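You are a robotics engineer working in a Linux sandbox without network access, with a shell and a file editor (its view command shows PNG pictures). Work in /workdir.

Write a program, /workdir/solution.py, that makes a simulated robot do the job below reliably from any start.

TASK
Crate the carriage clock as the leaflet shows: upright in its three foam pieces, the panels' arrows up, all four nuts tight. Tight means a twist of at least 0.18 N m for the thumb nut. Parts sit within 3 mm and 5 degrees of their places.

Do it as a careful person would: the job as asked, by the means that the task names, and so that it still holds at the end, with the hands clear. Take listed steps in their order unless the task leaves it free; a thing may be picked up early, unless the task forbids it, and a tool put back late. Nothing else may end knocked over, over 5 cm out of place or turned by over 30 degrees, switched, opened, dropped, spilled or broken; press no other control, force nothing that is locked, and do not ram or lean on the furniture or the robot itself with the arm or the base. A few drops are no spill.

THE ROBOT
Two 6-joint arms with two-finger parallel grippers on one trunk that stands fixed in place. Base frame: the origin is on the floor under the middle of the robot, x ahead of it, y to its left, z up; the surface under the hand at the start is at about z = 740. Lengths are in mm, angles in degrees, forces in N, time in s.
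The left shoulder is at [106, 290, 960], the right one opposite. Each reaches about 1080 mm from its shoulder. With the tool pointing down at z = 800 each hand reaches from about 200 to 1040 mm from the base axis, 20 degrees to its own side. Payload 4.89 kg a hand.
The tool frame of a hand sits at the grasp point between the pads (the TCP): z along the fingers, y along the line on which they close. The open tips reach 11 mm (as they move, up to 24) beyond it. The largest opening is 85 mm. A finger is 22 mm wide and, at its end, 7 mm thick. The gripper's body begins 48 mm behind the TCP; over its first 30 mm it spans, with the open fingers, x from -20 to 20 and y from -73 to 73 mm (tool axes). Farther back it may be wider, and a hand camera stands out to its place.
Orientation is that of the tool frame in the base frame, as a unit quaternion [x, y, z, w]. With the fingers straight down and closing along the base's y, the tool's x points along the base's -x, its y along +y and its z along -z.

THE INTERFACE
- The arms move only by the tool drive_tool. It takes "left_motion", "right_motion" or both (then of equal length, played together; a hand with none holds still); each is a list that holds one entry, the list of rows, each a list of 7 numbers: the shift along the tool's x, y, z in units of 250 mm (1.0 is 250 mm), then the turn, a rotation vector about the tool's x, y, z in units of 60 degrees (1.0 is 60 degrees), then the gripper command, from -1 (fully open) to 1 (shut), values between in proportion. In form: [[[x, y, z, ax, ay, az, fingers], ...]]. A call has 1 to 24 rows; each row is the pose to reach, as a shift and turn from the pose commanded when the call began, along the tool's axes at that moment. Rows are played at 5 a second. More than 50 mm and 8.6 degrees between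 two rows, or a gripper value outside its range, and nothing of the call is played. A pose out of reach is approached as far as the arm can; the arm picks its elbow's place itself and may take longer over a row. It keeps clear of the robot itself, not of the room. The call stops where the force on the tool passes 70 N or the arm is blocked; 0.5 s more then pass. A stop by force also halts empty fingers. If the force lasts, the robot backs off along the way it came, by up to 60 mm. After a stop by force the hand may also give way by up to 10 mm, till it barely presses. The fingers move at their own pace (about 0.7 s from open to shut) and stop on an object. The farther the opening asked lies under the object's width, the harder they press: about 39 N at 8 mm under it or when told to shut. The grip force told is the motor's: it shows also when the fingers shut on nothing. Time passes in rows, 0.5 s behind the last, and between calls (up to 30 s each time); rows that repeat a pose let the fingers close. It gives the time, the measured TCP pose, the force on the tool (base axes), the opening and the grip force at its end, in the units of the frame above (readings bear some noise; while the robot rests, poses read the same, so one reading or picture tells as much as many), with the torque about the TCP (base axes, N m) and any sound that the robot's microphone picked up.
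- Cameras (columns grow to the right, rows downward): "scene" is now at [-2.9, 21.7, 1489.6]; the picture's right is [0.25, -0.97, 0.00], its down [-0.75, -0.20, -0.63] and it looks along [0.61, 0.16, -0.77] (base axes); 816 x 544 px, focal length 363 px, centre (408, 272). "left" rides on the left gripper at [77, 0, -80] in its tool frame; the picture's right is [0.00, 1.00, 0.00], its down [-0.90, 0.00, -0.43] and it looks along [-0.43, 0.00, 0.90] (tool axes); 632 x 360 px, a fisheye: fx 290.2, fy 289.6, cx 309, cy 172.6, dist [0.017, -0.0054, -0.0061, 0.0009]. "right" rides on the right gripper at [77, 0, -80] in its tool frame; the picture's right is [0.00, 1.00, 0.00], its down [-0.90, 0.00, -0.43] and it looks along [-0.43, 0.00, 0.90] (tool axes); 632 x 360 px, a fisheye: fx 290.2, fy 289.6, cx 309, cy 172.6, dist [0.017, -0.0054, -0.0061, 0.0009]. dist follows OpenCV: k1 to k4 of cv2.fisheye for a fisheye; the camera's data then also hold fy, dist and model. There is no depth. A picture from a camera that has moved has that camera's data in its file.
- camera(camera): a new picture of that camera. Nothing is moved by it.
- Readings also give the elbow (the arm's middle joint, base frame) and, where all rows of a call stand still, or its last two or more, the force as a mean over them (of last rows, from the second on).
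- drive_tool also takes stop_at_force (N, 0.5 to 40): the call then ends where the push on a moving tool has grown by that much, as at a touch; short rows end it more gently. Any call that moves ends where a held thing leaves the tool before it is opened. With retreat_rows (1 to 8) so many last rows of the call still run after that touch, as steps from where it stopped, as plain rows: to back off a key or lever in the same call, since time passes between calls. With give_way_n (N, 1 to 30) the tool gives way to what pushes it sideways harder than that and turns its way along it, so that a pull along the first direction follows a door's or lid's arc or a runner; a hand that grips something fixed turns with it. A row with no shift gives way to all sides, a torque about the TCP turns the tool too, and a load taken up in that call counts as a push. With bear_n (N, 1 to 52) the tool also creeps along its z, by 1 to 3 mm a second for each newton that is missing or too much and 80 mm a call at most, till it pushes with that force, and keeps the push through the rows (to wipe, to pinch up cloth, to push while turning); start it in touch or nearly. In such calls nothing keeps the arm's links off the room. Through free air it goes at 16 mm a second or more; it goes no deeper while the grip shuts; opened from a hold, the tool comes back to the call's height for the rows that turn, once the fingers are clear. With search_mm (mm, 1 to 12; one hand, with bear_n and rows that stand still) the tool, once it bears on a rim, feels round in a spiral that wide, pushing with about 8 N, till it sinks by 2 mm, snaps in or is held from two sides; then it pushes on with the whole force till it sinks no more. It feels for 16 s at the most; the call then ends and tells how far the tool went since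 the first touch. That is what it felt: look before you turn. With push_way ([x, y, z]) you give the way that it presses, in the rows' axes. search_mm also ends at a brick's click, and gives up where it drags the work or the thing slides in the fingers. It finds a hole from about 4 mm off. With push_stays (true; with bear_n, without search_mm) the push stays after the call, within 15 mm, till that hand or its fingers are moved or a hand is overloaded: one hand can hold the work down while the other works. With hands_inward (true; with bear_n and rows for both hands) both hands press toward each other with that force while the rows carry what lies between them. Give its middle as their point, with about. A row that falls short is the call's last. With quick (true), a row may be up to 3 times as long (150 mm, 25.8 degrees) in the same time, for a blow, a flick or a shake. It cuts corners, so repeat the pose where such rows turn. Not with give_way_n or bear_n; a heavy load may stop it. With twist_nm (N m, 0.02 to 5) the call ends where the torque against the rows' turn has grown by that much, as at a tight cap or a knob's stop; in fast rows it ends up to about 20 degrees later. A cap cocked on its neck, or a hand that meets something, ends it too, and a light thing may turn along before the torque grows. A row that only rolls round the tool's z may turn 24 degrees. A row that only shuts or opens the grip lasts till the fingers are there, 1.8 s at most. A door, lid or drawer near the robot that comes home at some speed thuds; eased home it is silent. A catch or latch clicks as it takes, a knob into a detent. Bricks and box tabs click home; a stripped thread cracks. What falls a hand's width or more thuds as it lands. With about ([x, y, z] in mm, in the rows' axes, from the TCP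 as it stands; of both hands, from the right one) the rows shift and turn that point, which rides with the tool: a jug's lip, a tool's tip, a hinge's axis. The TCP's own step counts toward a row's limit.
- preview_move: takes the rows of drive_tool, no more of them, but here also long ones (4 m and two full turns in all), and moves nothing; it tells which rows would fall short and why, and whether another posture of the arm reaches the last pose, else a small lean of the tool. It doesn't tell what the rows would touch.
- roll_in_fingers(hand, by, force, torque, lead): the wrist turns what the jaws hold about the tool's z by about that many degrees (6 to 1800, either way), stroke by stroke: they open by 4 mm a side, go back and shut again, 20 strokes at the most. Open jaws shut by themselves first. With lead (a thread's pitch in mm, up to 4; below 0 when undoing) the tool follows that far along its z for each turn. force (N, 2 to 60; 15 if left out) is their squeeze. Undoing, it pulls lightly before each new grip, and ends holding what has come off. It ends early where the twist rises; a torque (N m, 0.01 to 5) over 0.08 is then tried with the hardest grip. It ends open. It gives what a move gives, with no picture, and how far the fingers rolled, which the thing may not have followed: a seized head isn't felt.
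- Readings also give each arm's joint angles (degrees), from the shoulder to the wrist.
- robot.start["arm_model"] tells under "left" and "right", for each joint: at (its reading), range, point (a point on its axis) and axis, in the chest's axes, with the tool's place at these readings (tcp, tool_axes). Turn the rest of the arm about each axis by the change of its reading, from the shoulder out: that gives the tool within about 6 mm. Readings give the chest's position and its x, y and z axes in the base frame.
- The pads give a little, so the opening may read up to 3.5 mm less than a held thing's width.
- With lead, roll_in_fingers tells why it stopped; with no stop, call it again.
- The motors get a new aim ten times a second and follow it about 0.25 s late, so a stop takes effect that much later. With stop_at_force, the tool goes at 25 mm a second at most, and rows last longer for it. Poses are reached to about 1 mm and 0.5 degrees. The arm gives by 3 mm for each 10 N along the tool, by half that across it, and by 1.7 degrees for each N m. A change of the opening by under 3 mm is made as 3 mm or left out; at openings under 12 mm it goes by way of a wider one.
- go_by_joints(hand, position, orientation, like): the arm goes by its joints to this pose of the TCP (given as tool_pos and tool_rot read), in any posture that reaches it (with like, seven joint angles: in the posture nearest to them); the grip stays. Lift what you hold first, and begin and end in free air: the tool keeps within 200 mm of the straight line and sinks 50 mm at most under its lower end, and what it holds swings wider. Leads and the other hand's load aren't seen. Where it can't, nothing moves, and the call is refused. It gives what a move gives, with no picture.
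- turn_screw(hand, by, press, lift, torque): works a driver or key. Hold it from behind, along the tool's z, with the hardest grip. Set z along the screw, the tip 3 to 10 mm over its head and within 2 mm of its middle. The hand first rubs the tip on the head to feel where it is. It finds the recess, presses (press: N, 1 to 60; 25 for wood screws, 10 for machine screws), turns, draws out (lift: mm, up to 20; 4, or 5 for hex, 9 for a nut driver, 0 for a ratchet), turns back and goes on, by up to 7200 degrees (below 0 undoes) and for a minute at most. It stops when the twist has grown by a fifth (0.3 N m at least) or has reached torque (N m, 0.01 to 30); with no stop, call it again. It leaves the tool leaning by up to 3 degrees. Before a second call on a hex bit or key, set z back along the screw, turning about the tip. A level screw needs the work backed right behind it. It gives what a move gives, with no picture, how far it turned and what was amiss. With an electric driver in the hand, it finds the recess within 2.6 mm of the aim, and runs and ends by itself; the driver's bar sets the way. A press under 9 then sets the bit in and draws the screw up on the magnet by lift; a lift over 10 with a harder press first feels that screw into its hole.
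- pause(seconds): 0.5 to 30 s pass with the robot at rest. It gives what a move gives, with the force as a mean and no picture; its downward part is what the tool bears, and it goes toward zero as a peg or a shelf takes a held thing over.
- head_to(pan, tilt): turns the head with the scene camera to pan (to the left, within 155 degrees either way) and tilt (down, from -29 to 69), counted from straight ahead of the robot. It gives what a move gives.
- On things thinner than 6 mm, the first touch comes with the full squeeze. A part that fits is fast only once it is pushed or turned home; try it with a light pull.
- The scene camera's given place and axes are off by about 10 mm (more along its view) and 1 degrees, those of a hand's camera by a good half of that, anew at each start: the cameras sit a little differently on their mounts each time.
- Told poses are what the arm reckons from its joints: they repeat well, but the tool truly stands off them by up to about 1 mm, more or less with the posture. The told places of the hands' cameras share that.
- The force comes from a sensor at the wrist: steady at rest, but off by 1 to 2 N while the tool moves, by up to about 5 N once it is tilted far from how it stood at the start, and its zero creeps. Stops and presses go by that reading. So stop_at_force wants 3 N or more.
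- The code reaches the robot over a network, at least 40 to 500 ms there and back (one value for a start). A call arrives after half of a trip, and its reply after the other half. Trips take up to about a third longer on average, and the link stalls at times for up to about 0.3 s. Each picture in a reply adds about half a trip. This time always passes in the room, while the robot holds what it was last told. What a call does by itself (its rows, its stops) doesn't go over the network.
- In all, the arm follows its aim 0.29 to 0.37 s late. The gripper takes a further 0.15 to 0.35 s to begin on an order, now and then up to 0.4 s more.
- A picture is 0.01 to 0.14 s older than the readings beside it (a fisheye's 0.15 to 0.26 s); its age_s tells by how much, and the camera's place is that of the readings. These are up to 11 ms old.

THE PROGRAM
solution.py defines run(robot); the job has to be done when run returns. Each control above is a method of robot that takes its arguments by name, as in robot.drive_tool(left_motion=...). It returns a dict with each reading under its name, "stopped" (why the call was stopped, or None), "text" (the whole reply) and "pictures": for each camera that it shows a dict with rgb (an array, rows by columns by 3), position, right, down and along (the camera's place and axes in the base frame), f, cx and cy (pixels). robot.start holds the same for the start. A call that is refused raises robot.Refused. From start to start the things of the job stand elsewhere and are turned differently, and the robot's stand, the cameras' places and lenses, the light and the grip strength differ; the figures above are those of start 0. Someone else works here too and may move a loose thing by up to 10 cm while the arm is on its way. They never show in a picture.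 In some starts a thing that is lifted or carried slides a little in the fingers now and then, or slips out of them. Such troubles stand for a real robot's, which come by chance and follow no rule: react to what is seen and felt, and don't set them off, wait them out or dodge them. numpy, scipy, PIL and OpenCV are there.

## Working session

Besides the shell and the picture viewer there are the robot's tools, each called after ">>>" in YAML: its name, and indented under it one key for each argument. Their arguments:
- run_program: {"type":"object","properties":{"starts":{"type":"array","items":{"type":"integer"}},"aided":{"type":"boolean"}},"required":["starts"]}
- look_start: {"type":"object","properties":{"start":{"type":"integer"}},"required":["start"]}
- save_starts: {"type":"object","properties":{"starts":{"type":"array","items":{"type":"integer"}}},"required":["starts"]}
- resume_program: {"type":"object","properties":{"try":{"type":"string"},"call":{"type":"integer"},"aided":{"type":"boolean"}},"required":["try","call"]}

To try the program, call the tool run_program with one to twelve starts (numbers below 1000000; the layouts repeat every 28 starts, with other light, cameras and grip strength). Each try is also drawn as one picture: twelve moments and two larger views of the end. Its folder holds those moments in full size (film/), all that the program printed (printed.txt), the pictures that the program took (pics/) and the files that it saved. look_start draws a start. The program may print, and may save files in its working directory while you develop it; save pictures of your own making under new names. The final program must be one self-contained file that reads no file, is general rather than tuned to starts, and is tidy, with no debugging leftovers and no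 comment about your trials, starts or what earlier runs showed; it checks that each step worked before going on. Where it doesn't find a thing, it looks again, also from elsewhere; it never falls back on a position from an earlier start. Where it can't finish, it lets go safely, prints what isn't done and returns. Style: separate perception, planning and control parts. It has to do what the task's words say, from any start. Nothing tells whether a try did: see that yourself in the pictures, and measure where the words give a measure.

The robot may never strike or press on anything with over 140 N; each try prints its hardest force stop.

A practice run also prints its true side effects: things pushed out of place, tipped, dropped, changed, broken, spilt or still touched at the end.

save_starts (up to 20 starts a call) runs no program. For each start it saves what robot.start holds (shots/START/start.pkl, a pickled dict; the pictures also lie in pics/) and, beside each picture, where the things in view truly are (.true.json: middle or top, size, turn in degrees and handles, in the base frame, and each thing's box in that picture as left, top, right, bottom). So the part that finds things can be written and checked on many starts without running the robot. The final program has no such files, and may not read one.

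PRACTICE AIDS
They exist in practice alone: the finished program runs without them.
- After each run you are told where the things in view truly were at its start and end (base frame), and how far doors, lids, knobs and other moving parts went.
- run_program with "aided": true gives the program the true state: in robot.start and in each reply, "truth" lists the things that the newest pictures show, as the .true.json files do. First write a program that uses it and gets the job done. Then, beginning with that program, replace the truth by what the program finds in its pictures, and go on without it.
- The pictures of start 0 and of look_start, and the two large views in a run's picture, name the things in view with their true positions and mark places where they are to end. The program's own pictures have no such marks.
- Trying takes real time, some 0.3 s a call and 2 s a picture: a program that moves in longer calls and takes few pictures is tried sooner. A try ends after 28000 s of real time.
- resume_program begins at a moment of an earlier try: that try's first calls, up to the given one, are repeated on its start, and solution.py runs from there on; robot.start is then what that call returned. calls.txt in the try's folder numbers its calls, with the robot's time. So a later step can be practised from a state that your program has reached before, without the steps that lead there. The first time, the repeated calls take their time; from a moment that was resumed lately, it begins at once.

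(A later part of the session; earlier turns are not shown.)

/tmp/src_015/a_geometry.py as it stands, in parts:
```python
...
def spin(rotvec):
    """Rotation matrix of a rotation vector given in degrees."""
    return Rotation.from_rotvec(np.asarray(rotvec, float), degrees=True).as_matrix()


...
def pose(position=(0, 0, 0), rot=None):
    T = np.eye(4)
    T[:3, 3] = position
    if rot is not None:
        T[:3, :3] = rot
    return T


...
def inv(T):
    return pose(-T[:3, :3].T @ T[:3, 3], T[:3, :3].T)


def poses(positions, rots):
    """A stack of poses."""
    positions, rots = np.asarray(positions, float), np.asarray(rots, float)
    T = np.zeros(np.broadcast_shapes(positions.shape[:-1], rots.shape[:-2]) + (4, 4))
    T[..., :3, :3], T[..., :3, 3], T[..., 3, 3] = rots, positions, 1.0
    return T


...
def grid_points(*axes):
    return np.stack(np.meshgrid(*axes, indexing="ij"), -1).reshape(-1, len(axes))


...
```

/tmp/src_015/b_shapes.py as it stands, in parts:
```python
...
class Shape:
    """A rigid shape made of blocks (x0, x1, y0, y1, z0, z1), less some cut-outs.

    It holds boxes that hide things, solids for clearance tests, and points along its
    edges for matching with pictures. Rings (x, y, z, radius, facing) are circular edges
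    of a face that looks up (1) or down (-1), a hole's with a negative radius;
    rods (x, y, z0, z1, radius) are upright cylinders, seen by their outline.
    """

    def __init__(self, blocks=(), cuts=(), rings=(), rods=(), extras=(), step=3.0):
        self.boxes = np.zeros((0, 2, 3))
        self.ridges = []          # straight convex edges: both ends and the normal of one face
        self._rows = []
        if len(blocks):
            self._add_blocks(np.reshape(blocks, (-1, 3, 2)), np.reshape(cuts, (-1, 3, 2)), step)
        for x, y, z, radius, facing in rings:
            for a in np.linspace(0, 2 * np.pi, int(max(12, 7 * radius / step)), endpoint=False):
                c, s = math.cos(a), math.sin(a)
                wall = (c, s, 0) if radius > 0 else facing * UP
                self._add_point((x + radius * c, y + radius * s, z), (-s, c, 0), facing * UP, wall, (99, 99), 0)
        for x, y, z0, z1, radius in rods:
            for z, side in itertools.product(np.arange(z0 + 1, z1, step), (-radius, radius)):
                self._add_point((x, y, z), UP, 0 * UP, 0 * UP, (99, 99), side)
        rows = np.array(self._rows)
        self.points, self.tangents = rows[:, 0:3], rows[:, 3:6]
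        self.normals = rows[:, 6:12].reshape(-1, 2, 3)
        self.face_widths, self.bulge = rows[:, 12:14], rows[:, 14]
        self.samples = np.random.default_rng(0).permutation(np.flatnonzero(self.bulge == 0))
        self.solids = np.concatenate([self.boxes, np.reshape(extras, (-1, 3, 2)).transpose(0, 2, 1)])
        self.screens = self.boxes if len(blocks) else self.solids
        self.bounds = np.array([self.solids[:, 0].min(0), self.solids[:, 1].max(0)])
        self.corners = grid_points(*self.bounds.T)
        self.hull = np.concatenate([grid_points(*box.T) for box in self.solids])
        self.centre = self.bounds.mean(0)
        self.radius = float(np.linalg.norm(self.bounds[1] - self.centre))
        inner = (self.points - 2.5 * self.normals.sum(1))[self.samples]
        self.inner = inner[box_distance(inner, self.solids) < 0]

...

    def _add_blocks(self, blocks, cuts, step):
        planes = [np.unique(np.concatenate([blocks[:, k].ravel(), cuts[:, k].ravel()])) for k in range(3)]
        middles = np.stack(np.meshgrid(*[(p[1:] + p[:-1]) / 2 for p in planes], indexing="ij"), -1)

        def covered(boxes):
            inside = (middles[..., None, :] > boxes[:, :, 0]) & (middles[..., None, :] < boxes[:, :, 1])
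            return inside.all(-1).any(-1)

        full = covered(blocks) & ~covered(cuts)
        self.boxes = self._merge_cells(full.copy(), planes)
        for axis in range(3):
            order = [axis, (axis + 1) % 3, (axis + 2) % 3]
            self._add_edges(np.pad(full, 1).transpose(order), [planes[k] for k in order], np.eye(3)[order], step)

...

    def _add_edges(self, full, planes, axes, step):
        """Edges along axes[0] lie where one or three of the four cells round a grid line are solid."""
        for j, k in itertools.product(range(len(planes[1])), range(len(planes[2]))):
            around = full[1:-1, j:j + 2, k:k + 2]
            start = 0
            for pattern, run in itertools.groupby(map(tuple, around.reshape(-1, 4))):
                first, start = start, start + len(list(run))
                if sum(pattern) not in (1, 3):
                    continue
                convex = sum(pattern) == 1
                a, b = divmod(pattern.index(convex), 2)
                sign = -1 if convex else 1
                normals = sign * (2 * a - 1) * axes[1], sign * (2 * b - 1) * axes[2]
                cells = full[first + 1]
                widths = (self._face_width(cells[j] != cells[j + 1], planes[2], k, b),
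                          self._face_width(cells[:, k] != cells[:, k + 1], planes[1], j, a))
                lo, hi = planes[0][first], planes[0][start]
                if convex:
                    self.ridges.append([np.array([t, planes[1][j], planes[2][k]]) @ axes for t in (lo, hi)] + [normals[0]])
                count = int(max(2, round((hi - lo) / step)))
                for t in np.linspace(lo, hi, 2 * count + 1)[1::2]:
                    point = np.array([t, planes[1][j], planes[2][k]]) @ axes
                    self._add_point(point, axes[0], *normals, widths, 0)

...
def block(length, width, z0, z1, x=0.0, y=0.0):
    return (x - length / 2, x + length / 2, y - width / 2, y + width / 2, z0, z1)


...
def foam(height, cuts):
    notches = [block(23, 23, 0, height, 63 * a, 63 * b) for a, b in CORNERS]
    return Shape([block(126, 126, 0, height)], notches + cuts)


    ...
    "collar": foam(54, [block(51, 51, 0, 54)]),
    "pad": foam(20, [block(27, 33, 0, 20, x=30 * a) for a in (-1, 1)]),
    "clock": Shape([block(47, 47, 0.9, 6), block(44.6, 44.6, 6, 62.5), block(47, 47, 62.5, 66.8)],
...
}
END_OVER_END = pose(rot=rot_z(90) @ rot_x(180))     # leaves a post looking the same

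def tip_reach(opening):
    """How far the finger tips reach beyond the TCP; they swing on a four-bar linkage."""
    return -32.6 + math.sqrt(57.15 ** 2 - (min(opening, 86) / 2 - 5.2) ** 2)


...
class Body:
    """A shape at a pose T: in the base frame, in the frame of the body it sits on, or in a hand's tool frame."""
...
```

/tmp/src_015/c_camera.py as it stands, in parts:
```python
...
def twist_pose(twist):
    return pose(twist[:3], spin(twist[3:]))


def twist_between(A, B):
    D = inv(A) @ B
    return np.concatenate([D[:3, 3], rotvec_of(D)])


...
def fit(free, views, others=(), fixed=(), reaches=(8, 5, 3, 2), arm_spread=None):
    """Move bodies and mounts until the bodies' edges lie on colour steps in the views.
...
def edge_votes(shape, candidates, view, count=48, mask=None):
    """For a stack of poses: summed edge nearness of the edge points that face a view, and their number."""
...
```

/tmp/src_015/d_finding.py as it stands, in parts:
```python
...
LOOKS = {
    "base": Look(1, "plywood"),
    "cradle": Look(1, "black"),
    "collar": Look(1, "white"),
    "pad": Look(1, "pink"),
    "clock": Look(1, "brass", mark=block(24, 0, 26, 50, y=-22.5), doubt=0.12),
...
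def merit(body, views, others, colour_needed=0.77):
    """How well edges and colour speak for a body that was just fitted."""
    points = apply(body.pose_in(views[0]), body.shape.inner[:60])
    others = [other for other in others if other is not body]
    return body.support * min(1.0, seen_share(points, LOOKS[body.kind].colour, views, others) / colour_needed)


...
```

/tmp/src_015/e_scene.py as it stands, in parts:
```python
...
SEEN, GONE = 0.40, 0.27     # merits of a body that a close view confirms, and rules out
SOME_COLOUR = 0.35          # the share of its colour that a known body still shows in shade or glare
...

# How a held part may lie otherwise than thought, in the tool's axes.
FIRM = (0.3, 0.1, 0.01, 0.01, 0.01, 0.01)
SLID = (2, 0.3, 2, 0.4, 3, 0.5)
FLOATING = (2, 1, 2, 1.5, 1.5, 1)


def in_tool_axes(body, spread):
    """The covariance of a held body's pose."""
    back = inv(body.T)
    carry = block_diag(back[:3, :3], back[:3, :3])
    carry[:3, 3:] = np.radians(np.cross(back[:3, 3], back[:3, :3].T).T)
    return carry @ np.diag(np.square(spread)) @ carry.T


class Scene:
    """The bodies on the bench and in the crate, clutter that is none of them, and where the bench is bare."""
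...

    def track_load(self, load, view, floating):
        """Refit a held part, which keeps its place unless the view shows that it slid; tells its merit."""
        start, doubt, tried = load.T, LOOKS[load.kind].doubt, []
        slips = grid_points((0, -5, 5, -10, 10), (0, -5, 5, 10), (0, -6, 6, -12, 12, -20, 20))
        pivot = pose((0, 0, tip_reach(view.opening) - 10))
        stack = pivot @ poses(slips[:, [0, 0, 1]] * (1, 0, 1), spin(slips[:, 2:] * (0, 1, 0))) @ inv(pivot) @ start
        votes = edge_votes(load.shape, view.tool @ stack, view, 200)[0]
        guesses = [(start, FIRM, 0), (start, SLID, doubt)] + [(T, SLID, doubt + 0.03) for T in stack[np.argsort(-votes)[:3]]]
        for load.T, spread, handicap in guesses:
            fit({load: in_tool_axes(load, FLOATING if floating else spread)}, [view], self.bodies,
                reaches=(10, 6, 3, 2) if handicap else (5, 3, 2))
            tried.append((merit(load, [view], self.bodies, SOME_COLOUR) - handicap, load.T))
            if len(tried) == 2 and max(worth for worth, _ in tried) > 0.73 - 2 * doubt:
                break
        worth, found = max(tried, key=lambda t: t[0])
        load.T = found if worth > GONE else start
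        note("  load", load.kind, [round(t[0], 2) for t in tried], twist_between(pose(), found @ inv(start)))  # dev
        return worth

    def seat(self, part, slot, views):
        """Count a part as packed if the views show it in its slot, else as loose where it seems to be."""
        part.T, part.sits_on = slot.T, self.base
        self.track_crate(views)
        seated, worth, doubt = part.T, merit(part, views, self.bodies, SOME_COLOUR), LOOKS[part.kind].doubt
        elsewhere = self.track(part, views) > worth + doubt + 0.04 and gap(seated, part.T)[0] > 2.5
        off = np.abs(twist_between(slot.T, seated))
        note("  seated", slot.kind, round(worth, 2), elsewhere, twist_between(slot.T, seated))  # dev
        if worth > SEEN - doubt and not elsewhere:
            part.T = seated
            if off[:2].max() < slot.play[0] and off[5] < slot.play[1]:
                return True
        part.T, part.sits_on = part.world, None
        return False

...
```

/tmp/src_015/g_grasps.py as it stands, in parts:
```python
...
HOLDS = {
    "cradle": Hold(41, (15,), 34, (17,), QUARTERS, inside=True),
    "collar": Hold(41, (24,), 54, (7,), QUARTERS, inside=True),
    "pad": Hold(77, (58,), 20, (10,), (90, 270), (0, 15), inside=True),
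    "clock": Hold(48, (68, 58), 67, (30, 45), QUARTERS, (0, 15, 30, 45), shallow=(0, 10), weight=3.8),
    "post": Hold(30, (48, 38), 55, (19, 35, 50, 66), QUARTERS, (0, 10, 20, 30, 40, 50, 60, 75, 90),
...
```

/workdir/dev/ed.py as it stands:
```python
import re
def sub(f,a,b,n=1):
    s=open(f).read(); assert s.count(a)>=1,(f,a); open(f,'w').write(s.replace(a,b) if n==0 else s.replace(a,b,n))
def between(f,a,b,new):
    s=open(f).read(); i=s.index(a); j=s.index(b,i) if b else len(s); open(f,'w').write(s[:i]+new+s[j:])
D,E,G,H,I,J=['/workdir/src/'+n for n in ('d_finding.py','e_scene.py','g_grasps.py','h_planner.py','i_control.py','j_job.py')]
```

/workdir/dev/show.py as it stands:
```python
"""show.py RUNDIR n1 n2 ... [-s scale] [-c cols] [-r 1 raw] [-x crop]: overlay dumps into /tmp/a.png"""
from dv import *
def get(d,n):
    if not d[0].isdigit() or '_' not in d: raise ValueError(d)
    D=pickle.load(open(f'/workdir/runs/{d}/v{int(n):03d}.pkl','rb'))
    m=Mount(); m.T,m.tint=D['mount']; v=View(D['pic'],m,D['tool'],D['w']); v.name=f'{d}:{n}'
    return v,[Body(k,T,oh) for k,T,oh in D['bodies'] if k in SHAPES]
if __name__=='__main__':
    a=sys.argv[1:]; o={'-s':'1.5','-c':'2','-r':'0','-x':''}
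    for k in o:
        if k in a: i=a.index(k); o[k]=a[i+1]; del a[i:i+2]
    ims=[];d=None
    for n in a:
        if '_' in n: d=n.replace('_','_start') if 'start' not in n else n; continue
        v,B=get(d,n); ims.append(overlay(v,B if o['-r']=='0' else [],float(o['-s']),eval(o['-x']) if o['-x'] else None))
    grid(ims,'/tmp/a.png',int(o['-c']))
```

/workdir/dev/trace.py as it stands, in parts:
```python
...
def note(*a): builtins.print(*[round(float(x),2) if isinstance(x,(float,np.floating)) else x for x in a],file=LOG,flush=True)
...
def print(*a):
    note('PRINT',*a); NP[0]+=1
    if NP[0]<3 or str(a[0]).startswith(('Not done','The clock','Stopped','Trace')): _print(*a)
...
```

```bash
cd /workdir && dev/py - <<'E'
from ed import *
B='/workdir/src/b_shapes.py'
sub(B,"""    rods (x, y, z0, z1, radius) are upright cylinders, seen by their outline.
""","""    rods (x, y, z0, z1, radius) are upright cylinders, seen by their outline.
    Points lie a step apart, but no edge has fewer than least.
""")
sub(B,"rods=(), extras=(), step=3.0):","rods=(), extras=(), step=3.0, least=2):")
sub(B,"np.reshape(cuts, (-1, 3, 2)), step)","np.reshape(cuts, (-1, 3, 2)), step, least)")
sub(B,"def _add_blocks(self, blocks, cuts, step):","def _add_blocks(self, blocks, cuts, step, least):")
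sub(B,"""            self._add_edges(np.pad(full, 1).transpose(order), [planes[k] for k in order], np.eye(3)[order], step)""",
"""            self._add_edges(np.pad(full, 1).transpose(order), [planes[k] for k in order], np.eye(3)[order], step, least)""")
sub(B,"def _add_edges(self, full, planes, axes, step):","def _add_edges(self, full, planes, axes, step, least):")
sub(B,"count = int(max(2, round((hi - lo) / step)))","count = int(max(least, round((hi - lo) / step)))")
sub(B,"foam(20, [block(27, 33, 0, 20, x=30 * a)","foam(20, [block(30, 36, 0, 20, x=30 * a)")
sub(B,"""END_OVER_END =""","""# A held panel is seen edge on, so that only its short edges tell where it is.
HELD_SHAPES = {"panel": Shape([block(116, 6, 0, 109)], least=14)}
END_OVER_END =""")
between(E,"# How a held part may lie","def in_tool_axes","""# How a held part may lie otherwise than thought, in the tool's axes.
FIRM = (0.3, 0.1, 0.01, 0.01, 0.01, 0.01)
SLID = (2, 0.3, 3, 0.4, 0.6, 0.5)
TIPPED = (2, 0.3, 3, 0.4, 3, 0.5)
FLOATING = (2, 1, 2, 1.5, 1.5, 1)


""")
between(E,"    def track_load(","    def seat(",'''    def track_load(self, load, view, floating):
        """Refit a held part, which keeps its place unless the view shows that it slid; tells its merit."""
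        start, doubt, tried = load.T, LOOKS[load.kind].doubt, []
        guesses = [(start, FIRM, 0), (start, SLID, doubt / 2), (start, TIPPED, doubt + 0.03)]
        for tips, spread, handicap in (((0,), SLID, doubt), ((-20, -12, -6, 6, 12, 20), TIPPED, doubt + 0.05)):
            slips = grid_points((-9, -6, -3, 0, 3, 6, 9), (-6, -3, 0, 3, 6, 9), tips)
            pivot = pose((0, 0, tip_reach(view.opening) - 10))
            stack = pivot @ poses(slips[:, [0, 0, 1]] * (1, 0, 1), spin(slips[:, 2:] * (0, 1, 0))) @ inv(pivot) @ start
            votes = edge_votes(load.shape, view.tool @ stack, view, 400)[0]
            guesses += [(T, spread, handicap) for T in stack[np.argsort(-votes)[:3]]]
        for load.T, spread, handicap in guesses:
            fit({load: in_tool_axes(load, FLOATING if floating else spread)}, [view], self.bodies,
                reaches=(10, 6, 3, 2) if handicap else (5, 3, 2))
            tried.append((merit(load, [view], self.bodies, SOME_COLOUR) - handicap, load.T))
            if len(tried) == 3 and max(worth for worth, _ in tried) > 0.78 - 2 * doubt:
                break
        worth, found = max(tried, key=lambda t: t[0])
        load.T = found if worth > GONE else start
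        note("  load", load.kind, np.round([t[0] for t in tried], 2), twist_between(pose(), found @ inv(start)))  # dev
        return worth

''')
E
cat > dev/tload.py <<'E'
"""tload.py RUN kind [starts]: re-track held parts offline along each hold"""
from show import *
import re,builtins,e_scene
from e_scene import *
from g_grasps import HOLDS
out=[]
e_scene.note=lambda *a: out.append(a)
run,kind=sys.argv[1:3]; only=sys.argv[3:]
ims=[]
for d in sorted(glob.glob(f'/workdir/runs/{run}_start*'),key=lambda d:int(d.split('start')[1])):
    if only and d.split('start')[1] not in only: continue
    lines=open(d+'/log.txt').read().split('\n'); T=None; dirty=False
    for i,l in enumerate(lines):
        if l.startswith('== plan'): T=None; dirty=False
        if 'search_mm' in l: dirty=True
        if l.startswith('  load '+kind) and not dirty:
            n=int(lines[i-1].split()[1]); v,B=get(d.split('/')[-1],n)
            held=[b for b in B if b.on_hand]
            if not held: continue
            old=held[0]; sc=Scene(); sc.bodies=[b for b in B if not b.on_hand]
            if T is None:
                tw=np.array([float(x) for x in re.findall(r'\[([^]]*)\]',l)[-1].split()])
                T=T0=inv(twist_pose(tw))@old.T; print()
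            load=Body(kind,T,True,HELD_SHAPES.get(kind))
            w=sc.track_load(load,v,kind in('cradle','collar')); T=load.T
            print(d.split('start')[1],'v%d'%n,out[-1][2],'new',np.round(twist_between(pose(),T@inv(T0)),1),'old',np.round(twist_between(pose(),old.T@inv(T0)),1))
E
dev/py dev/tload.py 015 panel 0 1 3 6 9 12 13 17 2>&1 | cut -c1-175 | head -120
```

```text
0 v85 [0.66 0.72 0.67 0.7  0.7  0.71 0.56 0.54 0.56] new [-0.4 -0.  -1.5 -0.  -0.2  0.1] old [-0.4 -0.  -1.3 -0.  -0.2  0.1]
0 v86 [0.71 0.7  0.66 0.69 0.69 0.7  0.56 0.54 0.44] new [-0.5  0.  -1.5 -0.  -0.2  0.1] old [-0.5  0.  -1.3 -0.  -0.2  0.1]
0 v87 [0.65 0.68 0.63 0.66 0.67 0.65 0.58 0.53 0.52] new [-0.1  0.  -2.3 -0.   0.3  0.2] old [-0.5  0.  -1.3 -0.  -0.2  0.1]
0 v88 [0.66 0.66 0.62 0.65 0.65 0.65 0.53 0.48 0.6 ] new [-0.   0.1 -2.5 -0.   0.5  0.2] old [-1.2 -0.3  0.9 -0.  -0.  -0. ]
0 v89 [0.69 0.67 0.63 0.65 0.67 0.66 0.51 0.55 0.52] new [-0.   0.1 -2.5 -0.   0.5  0.2] old [-1.8 -0.3  1.9 -0.  -2.6 -0.1]

0 v109 [0.3  0.3  0.35 0.39 0.39 0.43 0.29 0.38 0.25] new [-9.3  0.1  2.6 -0.   0.3 -0.2] old [ 4.8  0.3 11.5 -0.1 -4.9  0.3]
0 v110 [0.36 0.36 0.31 0.37 0.35 0.36 0.32 0.32 0.3 ] new [-12.7   0.4  -0.5  -0.3   2.   -0.1] old [12.7  0.8  7.8 -0.3 -2.1  0.7]
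0 v111 [0.32 0.4  0.29 0.32 0.32 0.35 0.39 0.37 0.36] new [-13.6   0.5  -0.1   0.4   2.1   0.1] old [18.4  1.1  7.3 -0.3 -1.6  1.7]

0 v128 [0.61 0.73 0.69] new [-0.1  0.  -0.7  0.   0.5  0.2] old [-0.1  0.  -0.6  0.   0.4  0.2]
0 v129 [0.78 0.72 0.67] new [-0.   0.  -0.7  0.   0.5  0.2] old [-0.1  0.  -0.6  0.   0.4  0.1]
0 v130 [0.77 0.74 0.69] new [-0.1 -0.  -0.7  0.   0.5  0.2] old [-0.1 -0.  -0.6  0.   0.5  0.1]

0 v134 [0.55 0.67 0.62 0.65 0.62 0.65 0.54 0.53 0.51] new [ 0.6  0.1 -2.7 -0.1  0.5  0.2] old [-1.2 -0.4  3.5  0.1 -0.1  0.1]
0 v135 [0.57 0.6  0.56 0.58 0.59 0.59 0.45 0.49 0.56] new [-0.   0.2 -2.  -0.1  0.1  0. ] old [-1.4 -0.3  3.5  0.1 -0.1  0.1]
0 v136 [0.65 0.71 0.66 0.7  0.69 0.7  0.46 0.46 0.46] new [ 0.4  0.3 -3.  -0.2  0.8  0.1] old [-1.5 -0.4  3.5  0.1 -0.1  0.1]

0 v141 [0.53 0.6  0.56 0.61 0.61 0.62 0.6  0.57 0.6 ] new [-1.1 -0.3  1.7  0.1 -1.9  0. ] old [-0.1 -0.6 -1.3  0.1  0.4 -0.3]
0 v142 [0.6  0.66 0.6  0.64 0.53 0.58 0.68 0.31 0.45] new [ 1.1 -0.7 -5.   0.3  3.2 -0.4] old [ 1.1 -0.9 -7.8  0.1 -1.3 -0. ]
0 v143 [0.6  0.67 0.63 0.66 0.66 0.56 0.66 0.66 0.63] new [ 1.4 -0.8 -7.1  0.4  2.3 -0.4] old [ 1.1 -0.9 -7.8  0.1 -1.3 -0. ]

0 v160 [0.59 0.68 0.63 0.65 0.66 0.65 0.66 0.56 0.58] new [-0.3 -0.5 -1.2  0.1  0.1 -0.3] old [-0.3 -0.5 -2.1  0.1  1.5 -0.4]
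0 v161 [0.67 0.64 0.63 0.62 0.71 0.62 0.56 0.57 0.61] new [-0.1 -0.1 -1.3  0.   0.1  0. ] old [-0.3 -0.5 -4.8  0.1  4.7 -0.4]
0 v162 [0.71 0.69 0.71 0.67 0.69 0.7  0.51 0.54 0.53] new [ 0.5 -0.   0.3 -0.  -2.7  0.4] old [ 0.  -0.5 -5.8  0.1  6.1 -0.5]

0 v171 [0.64 0.65 0.69 0.63 0.64 0.48 0.58 0.61 0.64] new [-0.5 -0.4 -4.   0.1  4.9 -0.5] old [-0.6 -0.3 -1.8  0.   4.9 -0.6]
0 v172 [0.6  0.74 0.7 ] new [-0.1 -0.5 -5.6  0.1  6.5 -0.5] old [-0.7 -0.3 -3.4  0.   6.9 -0.6]
0 v173 [0.53 0.68 0.64 0.58 0.56 0.56 0.62 0.63 0.63] new [-0.  -0.6 -7.6  0.1  7.6 -0.5] old [-0.  -0.5 -6.9  0.   7.6 -0.5]
0 v174 [0.57 0.68 0.64 0.67 0.66 0.66 0.61 0.59 0.59] new [ 0.  -0.7 -8.6  0.1  8.1 -0.4] old [ 0.  -0.8 -8.2  0.   8.1 -0.4]
0 v175 [0.66 0.7  0.66 0.68 0.69 0.69 0.44 0.5  0.63] new [ 0.  -0.8 -7.1  0.1  8.3 -0.3] old [ 0.  -0.8 -8.2  0.   8.1 -0.4]

1 v93 [0.61 0.62 0.57 0.61 0.57 0.58 0.49 0.46 0.49] new [ 0.4  0.2 -2.7 -0.  -0.1  0.1] old [-0.9 -0.2  1.8 -0.   0.1 -0.2]
1 v94 [0.38 0.66 0.62 0.68 0.68 0.65 0.5  0.6  0.49] new [-0.2  0.1  7.   0.   0.1  0.1] old [ 0.6  0.2  3.6 -0.1 -0.1  0.1]
1 v95 [0.7  0.72 0.68] new [-0.4  0.1  7.5  0.  -0.   0.3] old [ 0.5  0.3  5.1 -0.1  1.3  0.3]
1 v96 [0.77 0.78 0.73] new [-0.3  0.1  7.3  0.   0.1  0.3] old [ 0.8  0.3  4.6 -0.   2.   0.4]
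1 v97 [0.73 0.71 0.67] new [-0.3  0.1  7.3  0.   0.1  0.3] old [ 1.3  0.4  3.3 -0.1  3.1  0.5]

3 v83 [0.6  0.77 0.72] new [-1.1 -0.2  1.7  0.   0.7  0.2] old [-1.  -0.2  1.4  0.1  0.6  0.2]
3 v84 [0.73 0.75 0.7 ] new [-1.1 -0.   1.4  0.   0.9  0.1] old [-1.  -0.1  1.3  0.   0.7  0.2]
3 v85 [0.73 0.75 0.7 ] new [-1.4  0.   3.  -0.   0.8  0.2] old [-1.  -0.1  1.3  0.   0.7  0.2]

3 v92 [0.7  0.71 0.67 0.68 0.7  0.7  0.52 0.54 0.5 ] new [-0.3 -0.2  1.4  0.  -0.1  0.2] old [-0.2 -0.2  0.9  0.  -0.1  0.2]
3 v93 [0.7  0.78 0.73] new [-0.  -0.2  0.4  0.   0.2  0.3] old [-0.2 -0.1  0.9  0.  -0.1  0.2]
3 v94 [0.65 0.73 0.68] new [-0.3 -0.3  1.5  0.1 -0.2  0.5] old [-0.2 -0.2  0.9  0.  -0.1  0.2]

3 v111 [0.54 0.56 0.52 0.54 0.56 0.55 0.47 0.46 0.49] new [-2.2 -0.5  5.7 -0.   0.2  0.2] old [-0.1  0.   0.   0.   0.   0. ]
3 v112 [0.51 0.53 0.48 0.52 0.5  0.49 0.25 0.26 0.24] new [-1.8 -0.4  4.4 -0.2  0.2  0.4] old [-0.3  0.  -0.3 -0.3  1.   0.3]
3 v113 [0.69 0.67 0.63 0.66 0.66 0.66 0.37 0.58 0.36] new [-2.  -0.4  4.4 -0.2  0.2  0.4] old [-0.8 -0.1  0.8 -0.1 -0.1  0.4]
3 v114 [0.66 0.66 0.62 0.64 0.66 0.65 0.35 0.27 0.28] new [-1.9 -0.4  4.4 -0.2  0.2  0.4] old [-0.7 -0.1  0.8 -0.1 -0.1  0.4]
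3 v115 [0.6  0.61 0.57 0.6  0.58 0.6  0.42 0.37 0.38] new [-2.1 -0.4  5.3 -0.   0.2  0.4] old [-0.6 -0.1  0.8 -0.1 -0.1  0.4]

3 v124 [0.61 0.61 0.57 0.6  0.62 0.6  0.54 0.44 0.37] new [ 1.1 -0.4  4.3  0.2  0.3  0.1] old [ 0.9 -0.1  0.9  0.  -1.2  0. ]
3 v125 [0.59 0.6  0.55 0.59 0.57 0.59 0.42 0.42 0.4 ] new [ 0.7 -0.3  4.6  0.2 -0.6  0. ] old [ 0.5 -0.1  2.3  0.  -2.2 -0.1]
3 v126 [0.56 0.56 0.53 0.55 0.55 0.53 0.49 0.34 0.33] new [ 0.8 -0.3  4.6  0.2 -0.6  0. ] old [ 0.6 -0.1  2.3  0.  -2.2 -0.1]

6 v93 [0.75 0.76 0.71] new [ 0.1 -0.1 -0.4  0.  -0.2 -0.1] old [-0.  -0.1 -0.   0.   0.   0. ]
6 v94 [0.73 0.73 0.68] new [ 0.  -0.2 -0.4  0.  -0.2 -0.1] old [-0.1 -0.2  0.   0.  -0.   0. ]
6 v95 [0.69 0.69 0.64 0.67 0.61 0.67 0.46 0.45 0.45] new [ 0.2 -0.4 -0.7  0.3 -0.2  0.1] old [-0.1 -0.2  0.   0.  -0.  -0. ]

6 v99 [0.68 0.75 0.71] new [ 0.4 -0.1 -1.1  0.   0.4 -0.1] old [ 0.3 -0.1 -0.7  0.   0.5 -0.1]
6 v100 [0.66 0.69 0.64 0.65 0.68 0.67 0.7  0.71 0.57] new [-0.4 -0.1  4.6  0.  -5.2 -0.1] old [ 0.3 -0.1 -0.7  0.   0.5 -0.1]
6 v101 [0.81 0.81 0.76] new [-0.5 -0.1  4.6  0.  -5.2 -0.1] old [ 0.2 -0.1 -0.7  0.   0.5 -0.1]

6 v105 [0.58 0.65 0.61 0.64 0.64 0.54 0.58 0.59 0.57] new [-0.2 -0.2 -2.2  0.   0.5 -0.1] old [-0.5 -0.2 -1.4  0.   0.6 -0.1]
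6 v106 [0.74 0.74 0.7 ] new [-0.  -0.1 -2.2  0.   0.5 -0.1] old [-0.3 -0.1 -1.4  0.   0.6 -0.1]
6 v107 [0.79 0.81 0.76] new [-0.2 -0.1 -1.   0.   0.4 -0.1] old [-0.2 -0.1 -1.4  0.   0.6 -0.1]

6 v111 [0.67 0.73 0.68] new [-0.4 -0.1 -0.3  0.  -0.4 -0.2] old [-0.3 -0.1 -0.3  0.  -0.4 -0.2]
6 v112 [0.69 0.72 0.67 0.65 0.73 0.7  0.53 0.66 0.67] new [-0.5  0.   2.9 -0.  -0.5 -0.2] old [-0.2 -0.1 -0.3  0.  -0.4 -0.2]
6 v113 [0.76 0.7  0.66] new [-0.5  0.   2.9 -0.  -0.5 -0.2] old [-0.4 -0.1  2.9  0.  -0.6 -0. ]

9 v75 [0.56 0.69 0.64 0.68 0.68 0.68 0.48 0.48 0.44] new [-0.8  0.3  3.3 -0.  -0.5  0.2] old [-0.6  0.2  2.1 -0.  -0.8  0.2]
9 v76 [0.61 0.71 0.66 0.69 0.69 0.66 0.52 0.47 0.44] new [-0.8  0.2  3.6 -0.  -0.   0.3] old [-0.7  0.1  2.9  0.  -0.1  0.4]
9 v77 [0.73 0.72 0.68] new [-0.8  0.2  3.6 -0.  -0.   0.3] old [-0.7  0.1  2.9  0.  -0.1  0.4]
9 v78 [0.62 0.68 0.64 0.67 0.6  0.62 0.45 0.4  0.49] new [-0.7  0.1  2.4  0.  -0.5  0.4] old [-0.7  0.1  2.9  0.  -0.1  0.4]

9 v82 [0.56 0.66 0.62 0.64 0.68 0.65 0.47 0.46 0.54] new [-1.1  0.6  5.7 -0.2  0.7  0. ] old [-0.5  0.3  2.4 -0.   0.4  0.1]
9 v83 [0.6  0.69 0.65 0.68 0.68 0.66 0.57 0.58 0.58] new [-0.6  0.3  2.5 -0.1  0.5 -0.1] old [-0.5  0.2  1.2 -0.   0.5 -0.1]
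9 v84 [0.63 0.66 0.62 0.65 0.64 0.63 0.56 0.58 0.57] new [-0.6  0.2  1.8 -0.1  1.7 -0.2] old [-0.6  0.2  1.2 -0.   0.5 -0.1]

9 v99 [0.66 0.7  0.67 0.69 0.68 0.69 0.51 0.5  0.5 ] new [-0.5  0.3  3.  -0.   0.2  0.1] old [-0.4  0.2  2.2 -0.   0.   0.1]
9 v100 [0.68 0.68 0.64 0.66 0.67 0.65 0.47 0.46 0.47] new [-1.   0.2  3.5 -0.   0.2  0.2] old [-0.6  0.2  2.3 -0.   0.   0.1]
9 v101 [0.59 0.65 0.6  0.64 0.64 0.63 0.48 0.46 0.32] new [-0.8  0.1  4.1  0.   0.9  0.3] old [-0.6  0.1  3.3  0.   0.8  0.3]

9 v105 [0.58 0.64 0.61 0.63 0.64 0.66 0.46 0.45 0.4 ] new [-1.   0.5  4.8 -0.2  0.7 -0. ] old [-0.5  0.3  2.3 -0.   0.5  0.1]
9 v106 [0.54 0.55 0.51 0.53 0.53 0.54 0.47 0.5  0.43] new [-0.8  0.3  3.4 -0.1  0.3 -0.1] old [-0.5  0.2  1.4 -0.   0.2 -0.2]
9 v107 [0.66 0.66 0.6  0.64 0.65 0.64 0.49 0.52 0.42] new [-0.6  0.2  1.9 -0.1  0.1 -0.1] old [-0.5  0.2  1.4 -0.   0.2 -0.2]

9 v111 [0.31 0.49 0.53 0.55 0.55 0.54 0.5  0.47 0.45] new [-3.4 -0.1 14.9  0.  -1.9 -0.4] old [-1.7 -0.6  1.8  0.1  0.3  0.4]
9 v112 [0.18 0.27 0.23 0.18 0.23 0.26 0.42 0.42 0.41] new [ 6.3 -0.3 23.1  0.1  4.  -0.9] old [ 0.  -1.2  3.6  0.3  2.1  0.1]
9 v113 [0.31 0.46 0.4  0.39 0.45 0.42 0.27 0.38 0.38] new [ 6.9 -0.8 24.2  0.4  5.  -1.6] old [ 2.1 -0.9  3.6  0.2  2.1  0.4]
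9 v114 [0.28 0.47 0.39 0.32 0.29 0.29 0.37 0.37 0.35] new [ 8.6 -0.7 22.8  0.3  5.8 -2.1] old [ 3.  -0.5  2.8  0.1  3.2 -0. ]
9 v115 [0.31 0.45 0.41 0.39 0.35 0.44 0.34 0.21 0.22] new [ 9.4 -0.6 21.8  0.2  6.3 -2.2] old [ 3.2 -0.3  2.7  0.   3.9  0.1]

12 v82 [0.61 0.66 0.61 0.64 0.6  0.66 0.41 0.45 0.47] new [ 0.8  0.2 -4.1 -0.   0.4  0.2] old [-0.1 -0.1  0.   0.   0.   0. ]
12 v83 [0.55 0.7  0.65 0.69 0.75 0.71 0.43 0.42 0.45] new [-0.1 -0.2  0.1  0.  -0.1 -0. ] old [-0.1 -0.2 -0.   0.  -0.  -0. ]
12 v84 [0.78 0.78 0.74] new [-0.3 -0.3  0.8  0.1 -0.1  0. ] old [-0.1 -0.2 -0.   0.  -0.  -0. ]

12 v88 [0.55 0.53 0.49 0.52 0.52 0.54 0.45 0.37 0.31] new [ 0.1 -0.   0.   0.  -0.   0. ] old [ 0.1 -0.  -0.   0.   0.   0. ]
12 v89 [0.52 0.57 0.53 0.56 0.54 0.54 0.44 0.41 0.37] new [-0.8 -0.4  3.1  0.1 -0.1 -0. ] old [-1.2 -0.5  5.1  0.2 -0.  -0. ]
12 v90 [0.69 0.66 0.62 0.65 0.67 0.64 0.4  0.53 0.54] new [-0.8 -0.4  3.1  0.1 -0.2 -0. ] old [-1.2 -0.6  5.1  0.2 -0.  -0. ]
12 v91 [0.72 0.67 0.63 0.65 0.66 0.69 0.52 0.51 0.39] new [-0.8 -0.4  3.1  0.1 -0.2 -0. ] old [-1.6 -0.7  6.7  0.2  0.   0. ]
12 v92 [0.7  0.68 0.63 0.67 0.69 0.68 0.52 0.42 0.5 ] new [-0.9 -0.4  3.1  0.1 -0.2 -0. ] old [-1.6 -0.7  6.7  0.2  0.   0. ]

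12 v96 [0.62 0.63 0.49 0.61 0.58 0.58 0.34 0.37 0.43] new [-0.5 -0.2  1.9  0.   0.2 -0.1] old [-1.2 -0.3  4.5  0.1 -1.3 -0.2]
12 v97 [0.55 0.52 0.48 0.5  0.53 0.52 0.5  0.48 0.39] new [-0.6 -0.2  1.9  0.   0.2 -0.1] old [-2.3 -0.8  8.8  0.3 -1.  -0. ]
12 v98 [0.57 0.6  0.56 0.59 0.62 0.61 0.58 0.57 0.58] new [-2.3 -0.9  9.8  0.3  1.5  0.2] old [-2.3 -0.9 10.1  0.3  1.7  0.3]
12 v99 [0.57 0.71 0.66 0.69 0.67 0.68 0.38 0.44 0.46] new [-2.8 -1.  11.1  0.4  1.   0.2] old [-2.7 -1.  10.7  0.4  0.9  0.2]
12 v100 [0.69 0.69 0.63 0.67 0.65 0.68 0.5  0.47 0.46] new [-2.8 -1.  11.1  0.4  1.   0.2] old [-2.7 -1.  10.7  0.4  0.9  0.2]

12 v104 [0.56 0.52 0.52 0.51 0.54 0.56 0.43 0.41 0.5 ] new [-0.1  0.  -0.4 -0.   1.5  0.2] old [-0.2 -0.   0.   0.   0.   0. ]
12 v105 [0.49 0.64 0.59 0.53 0.63 0.61 0.55 0.4  0.47] new [ 1.1  0.5 -5.2 -0.1  2.1  0.6] old [-0.3 -0.1 -0.   0.  -0.   0. ]
12 v106 [0.56 0.68 0.64 0.66 0.66 0.54 0.6  0.57 0.62] new [ 1.2  0.7 -6.8 -0.1  0.6  0.4] old [-0.4 -0.1 -0.   0.  -0.   0. ]

13 v89 [0.64 0.7  0.65 0.66 0.67 0.68 0.59 0.6  0.57] new [-0.6 -0.4 -0.2  0.1  0.  -0. ] old [-0.7 -0.3  0.1  0.1  0.  -0. ]
13 v90 [0.44 0.69 0.65 0.69 0.68 0.69 0.49 0.62 0.52] new [-0.4 -0.1  5.9  0.   0.   0. ] old [-0.4 -0.2  5.8  0.   0.  -0. ]
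13 v91 [0.7  0.69 0.65 0.68 0.68 0.67 0.58 0.57 0.59] new [-0.4 -0.1  5.9  0.   0.   0. ] old [-0.4 -0.1  5.8  0.   0.  -0. ]
13 v92 [0.73 0.73 0.68] new [-0.4 -0.1  5.9  0.   0.   0. ] old [-0.4 -0.1  5.8  0.   0.  -0. ]
```

```bash
cd /workdir && dev/py dev/show.py 015_12 96 100 015_6 101 015_9 106 -s 3 -c 4 -r 1 -x "(250,0,380,360)" && cp /tmp/a.png /tmp/b.png && dev/py dev/show.py 015_12 96 100 015_6 101 015_9 106 -s 3 -c 4 -x "(250,0,380,360)"
```

```text
(no output)
```

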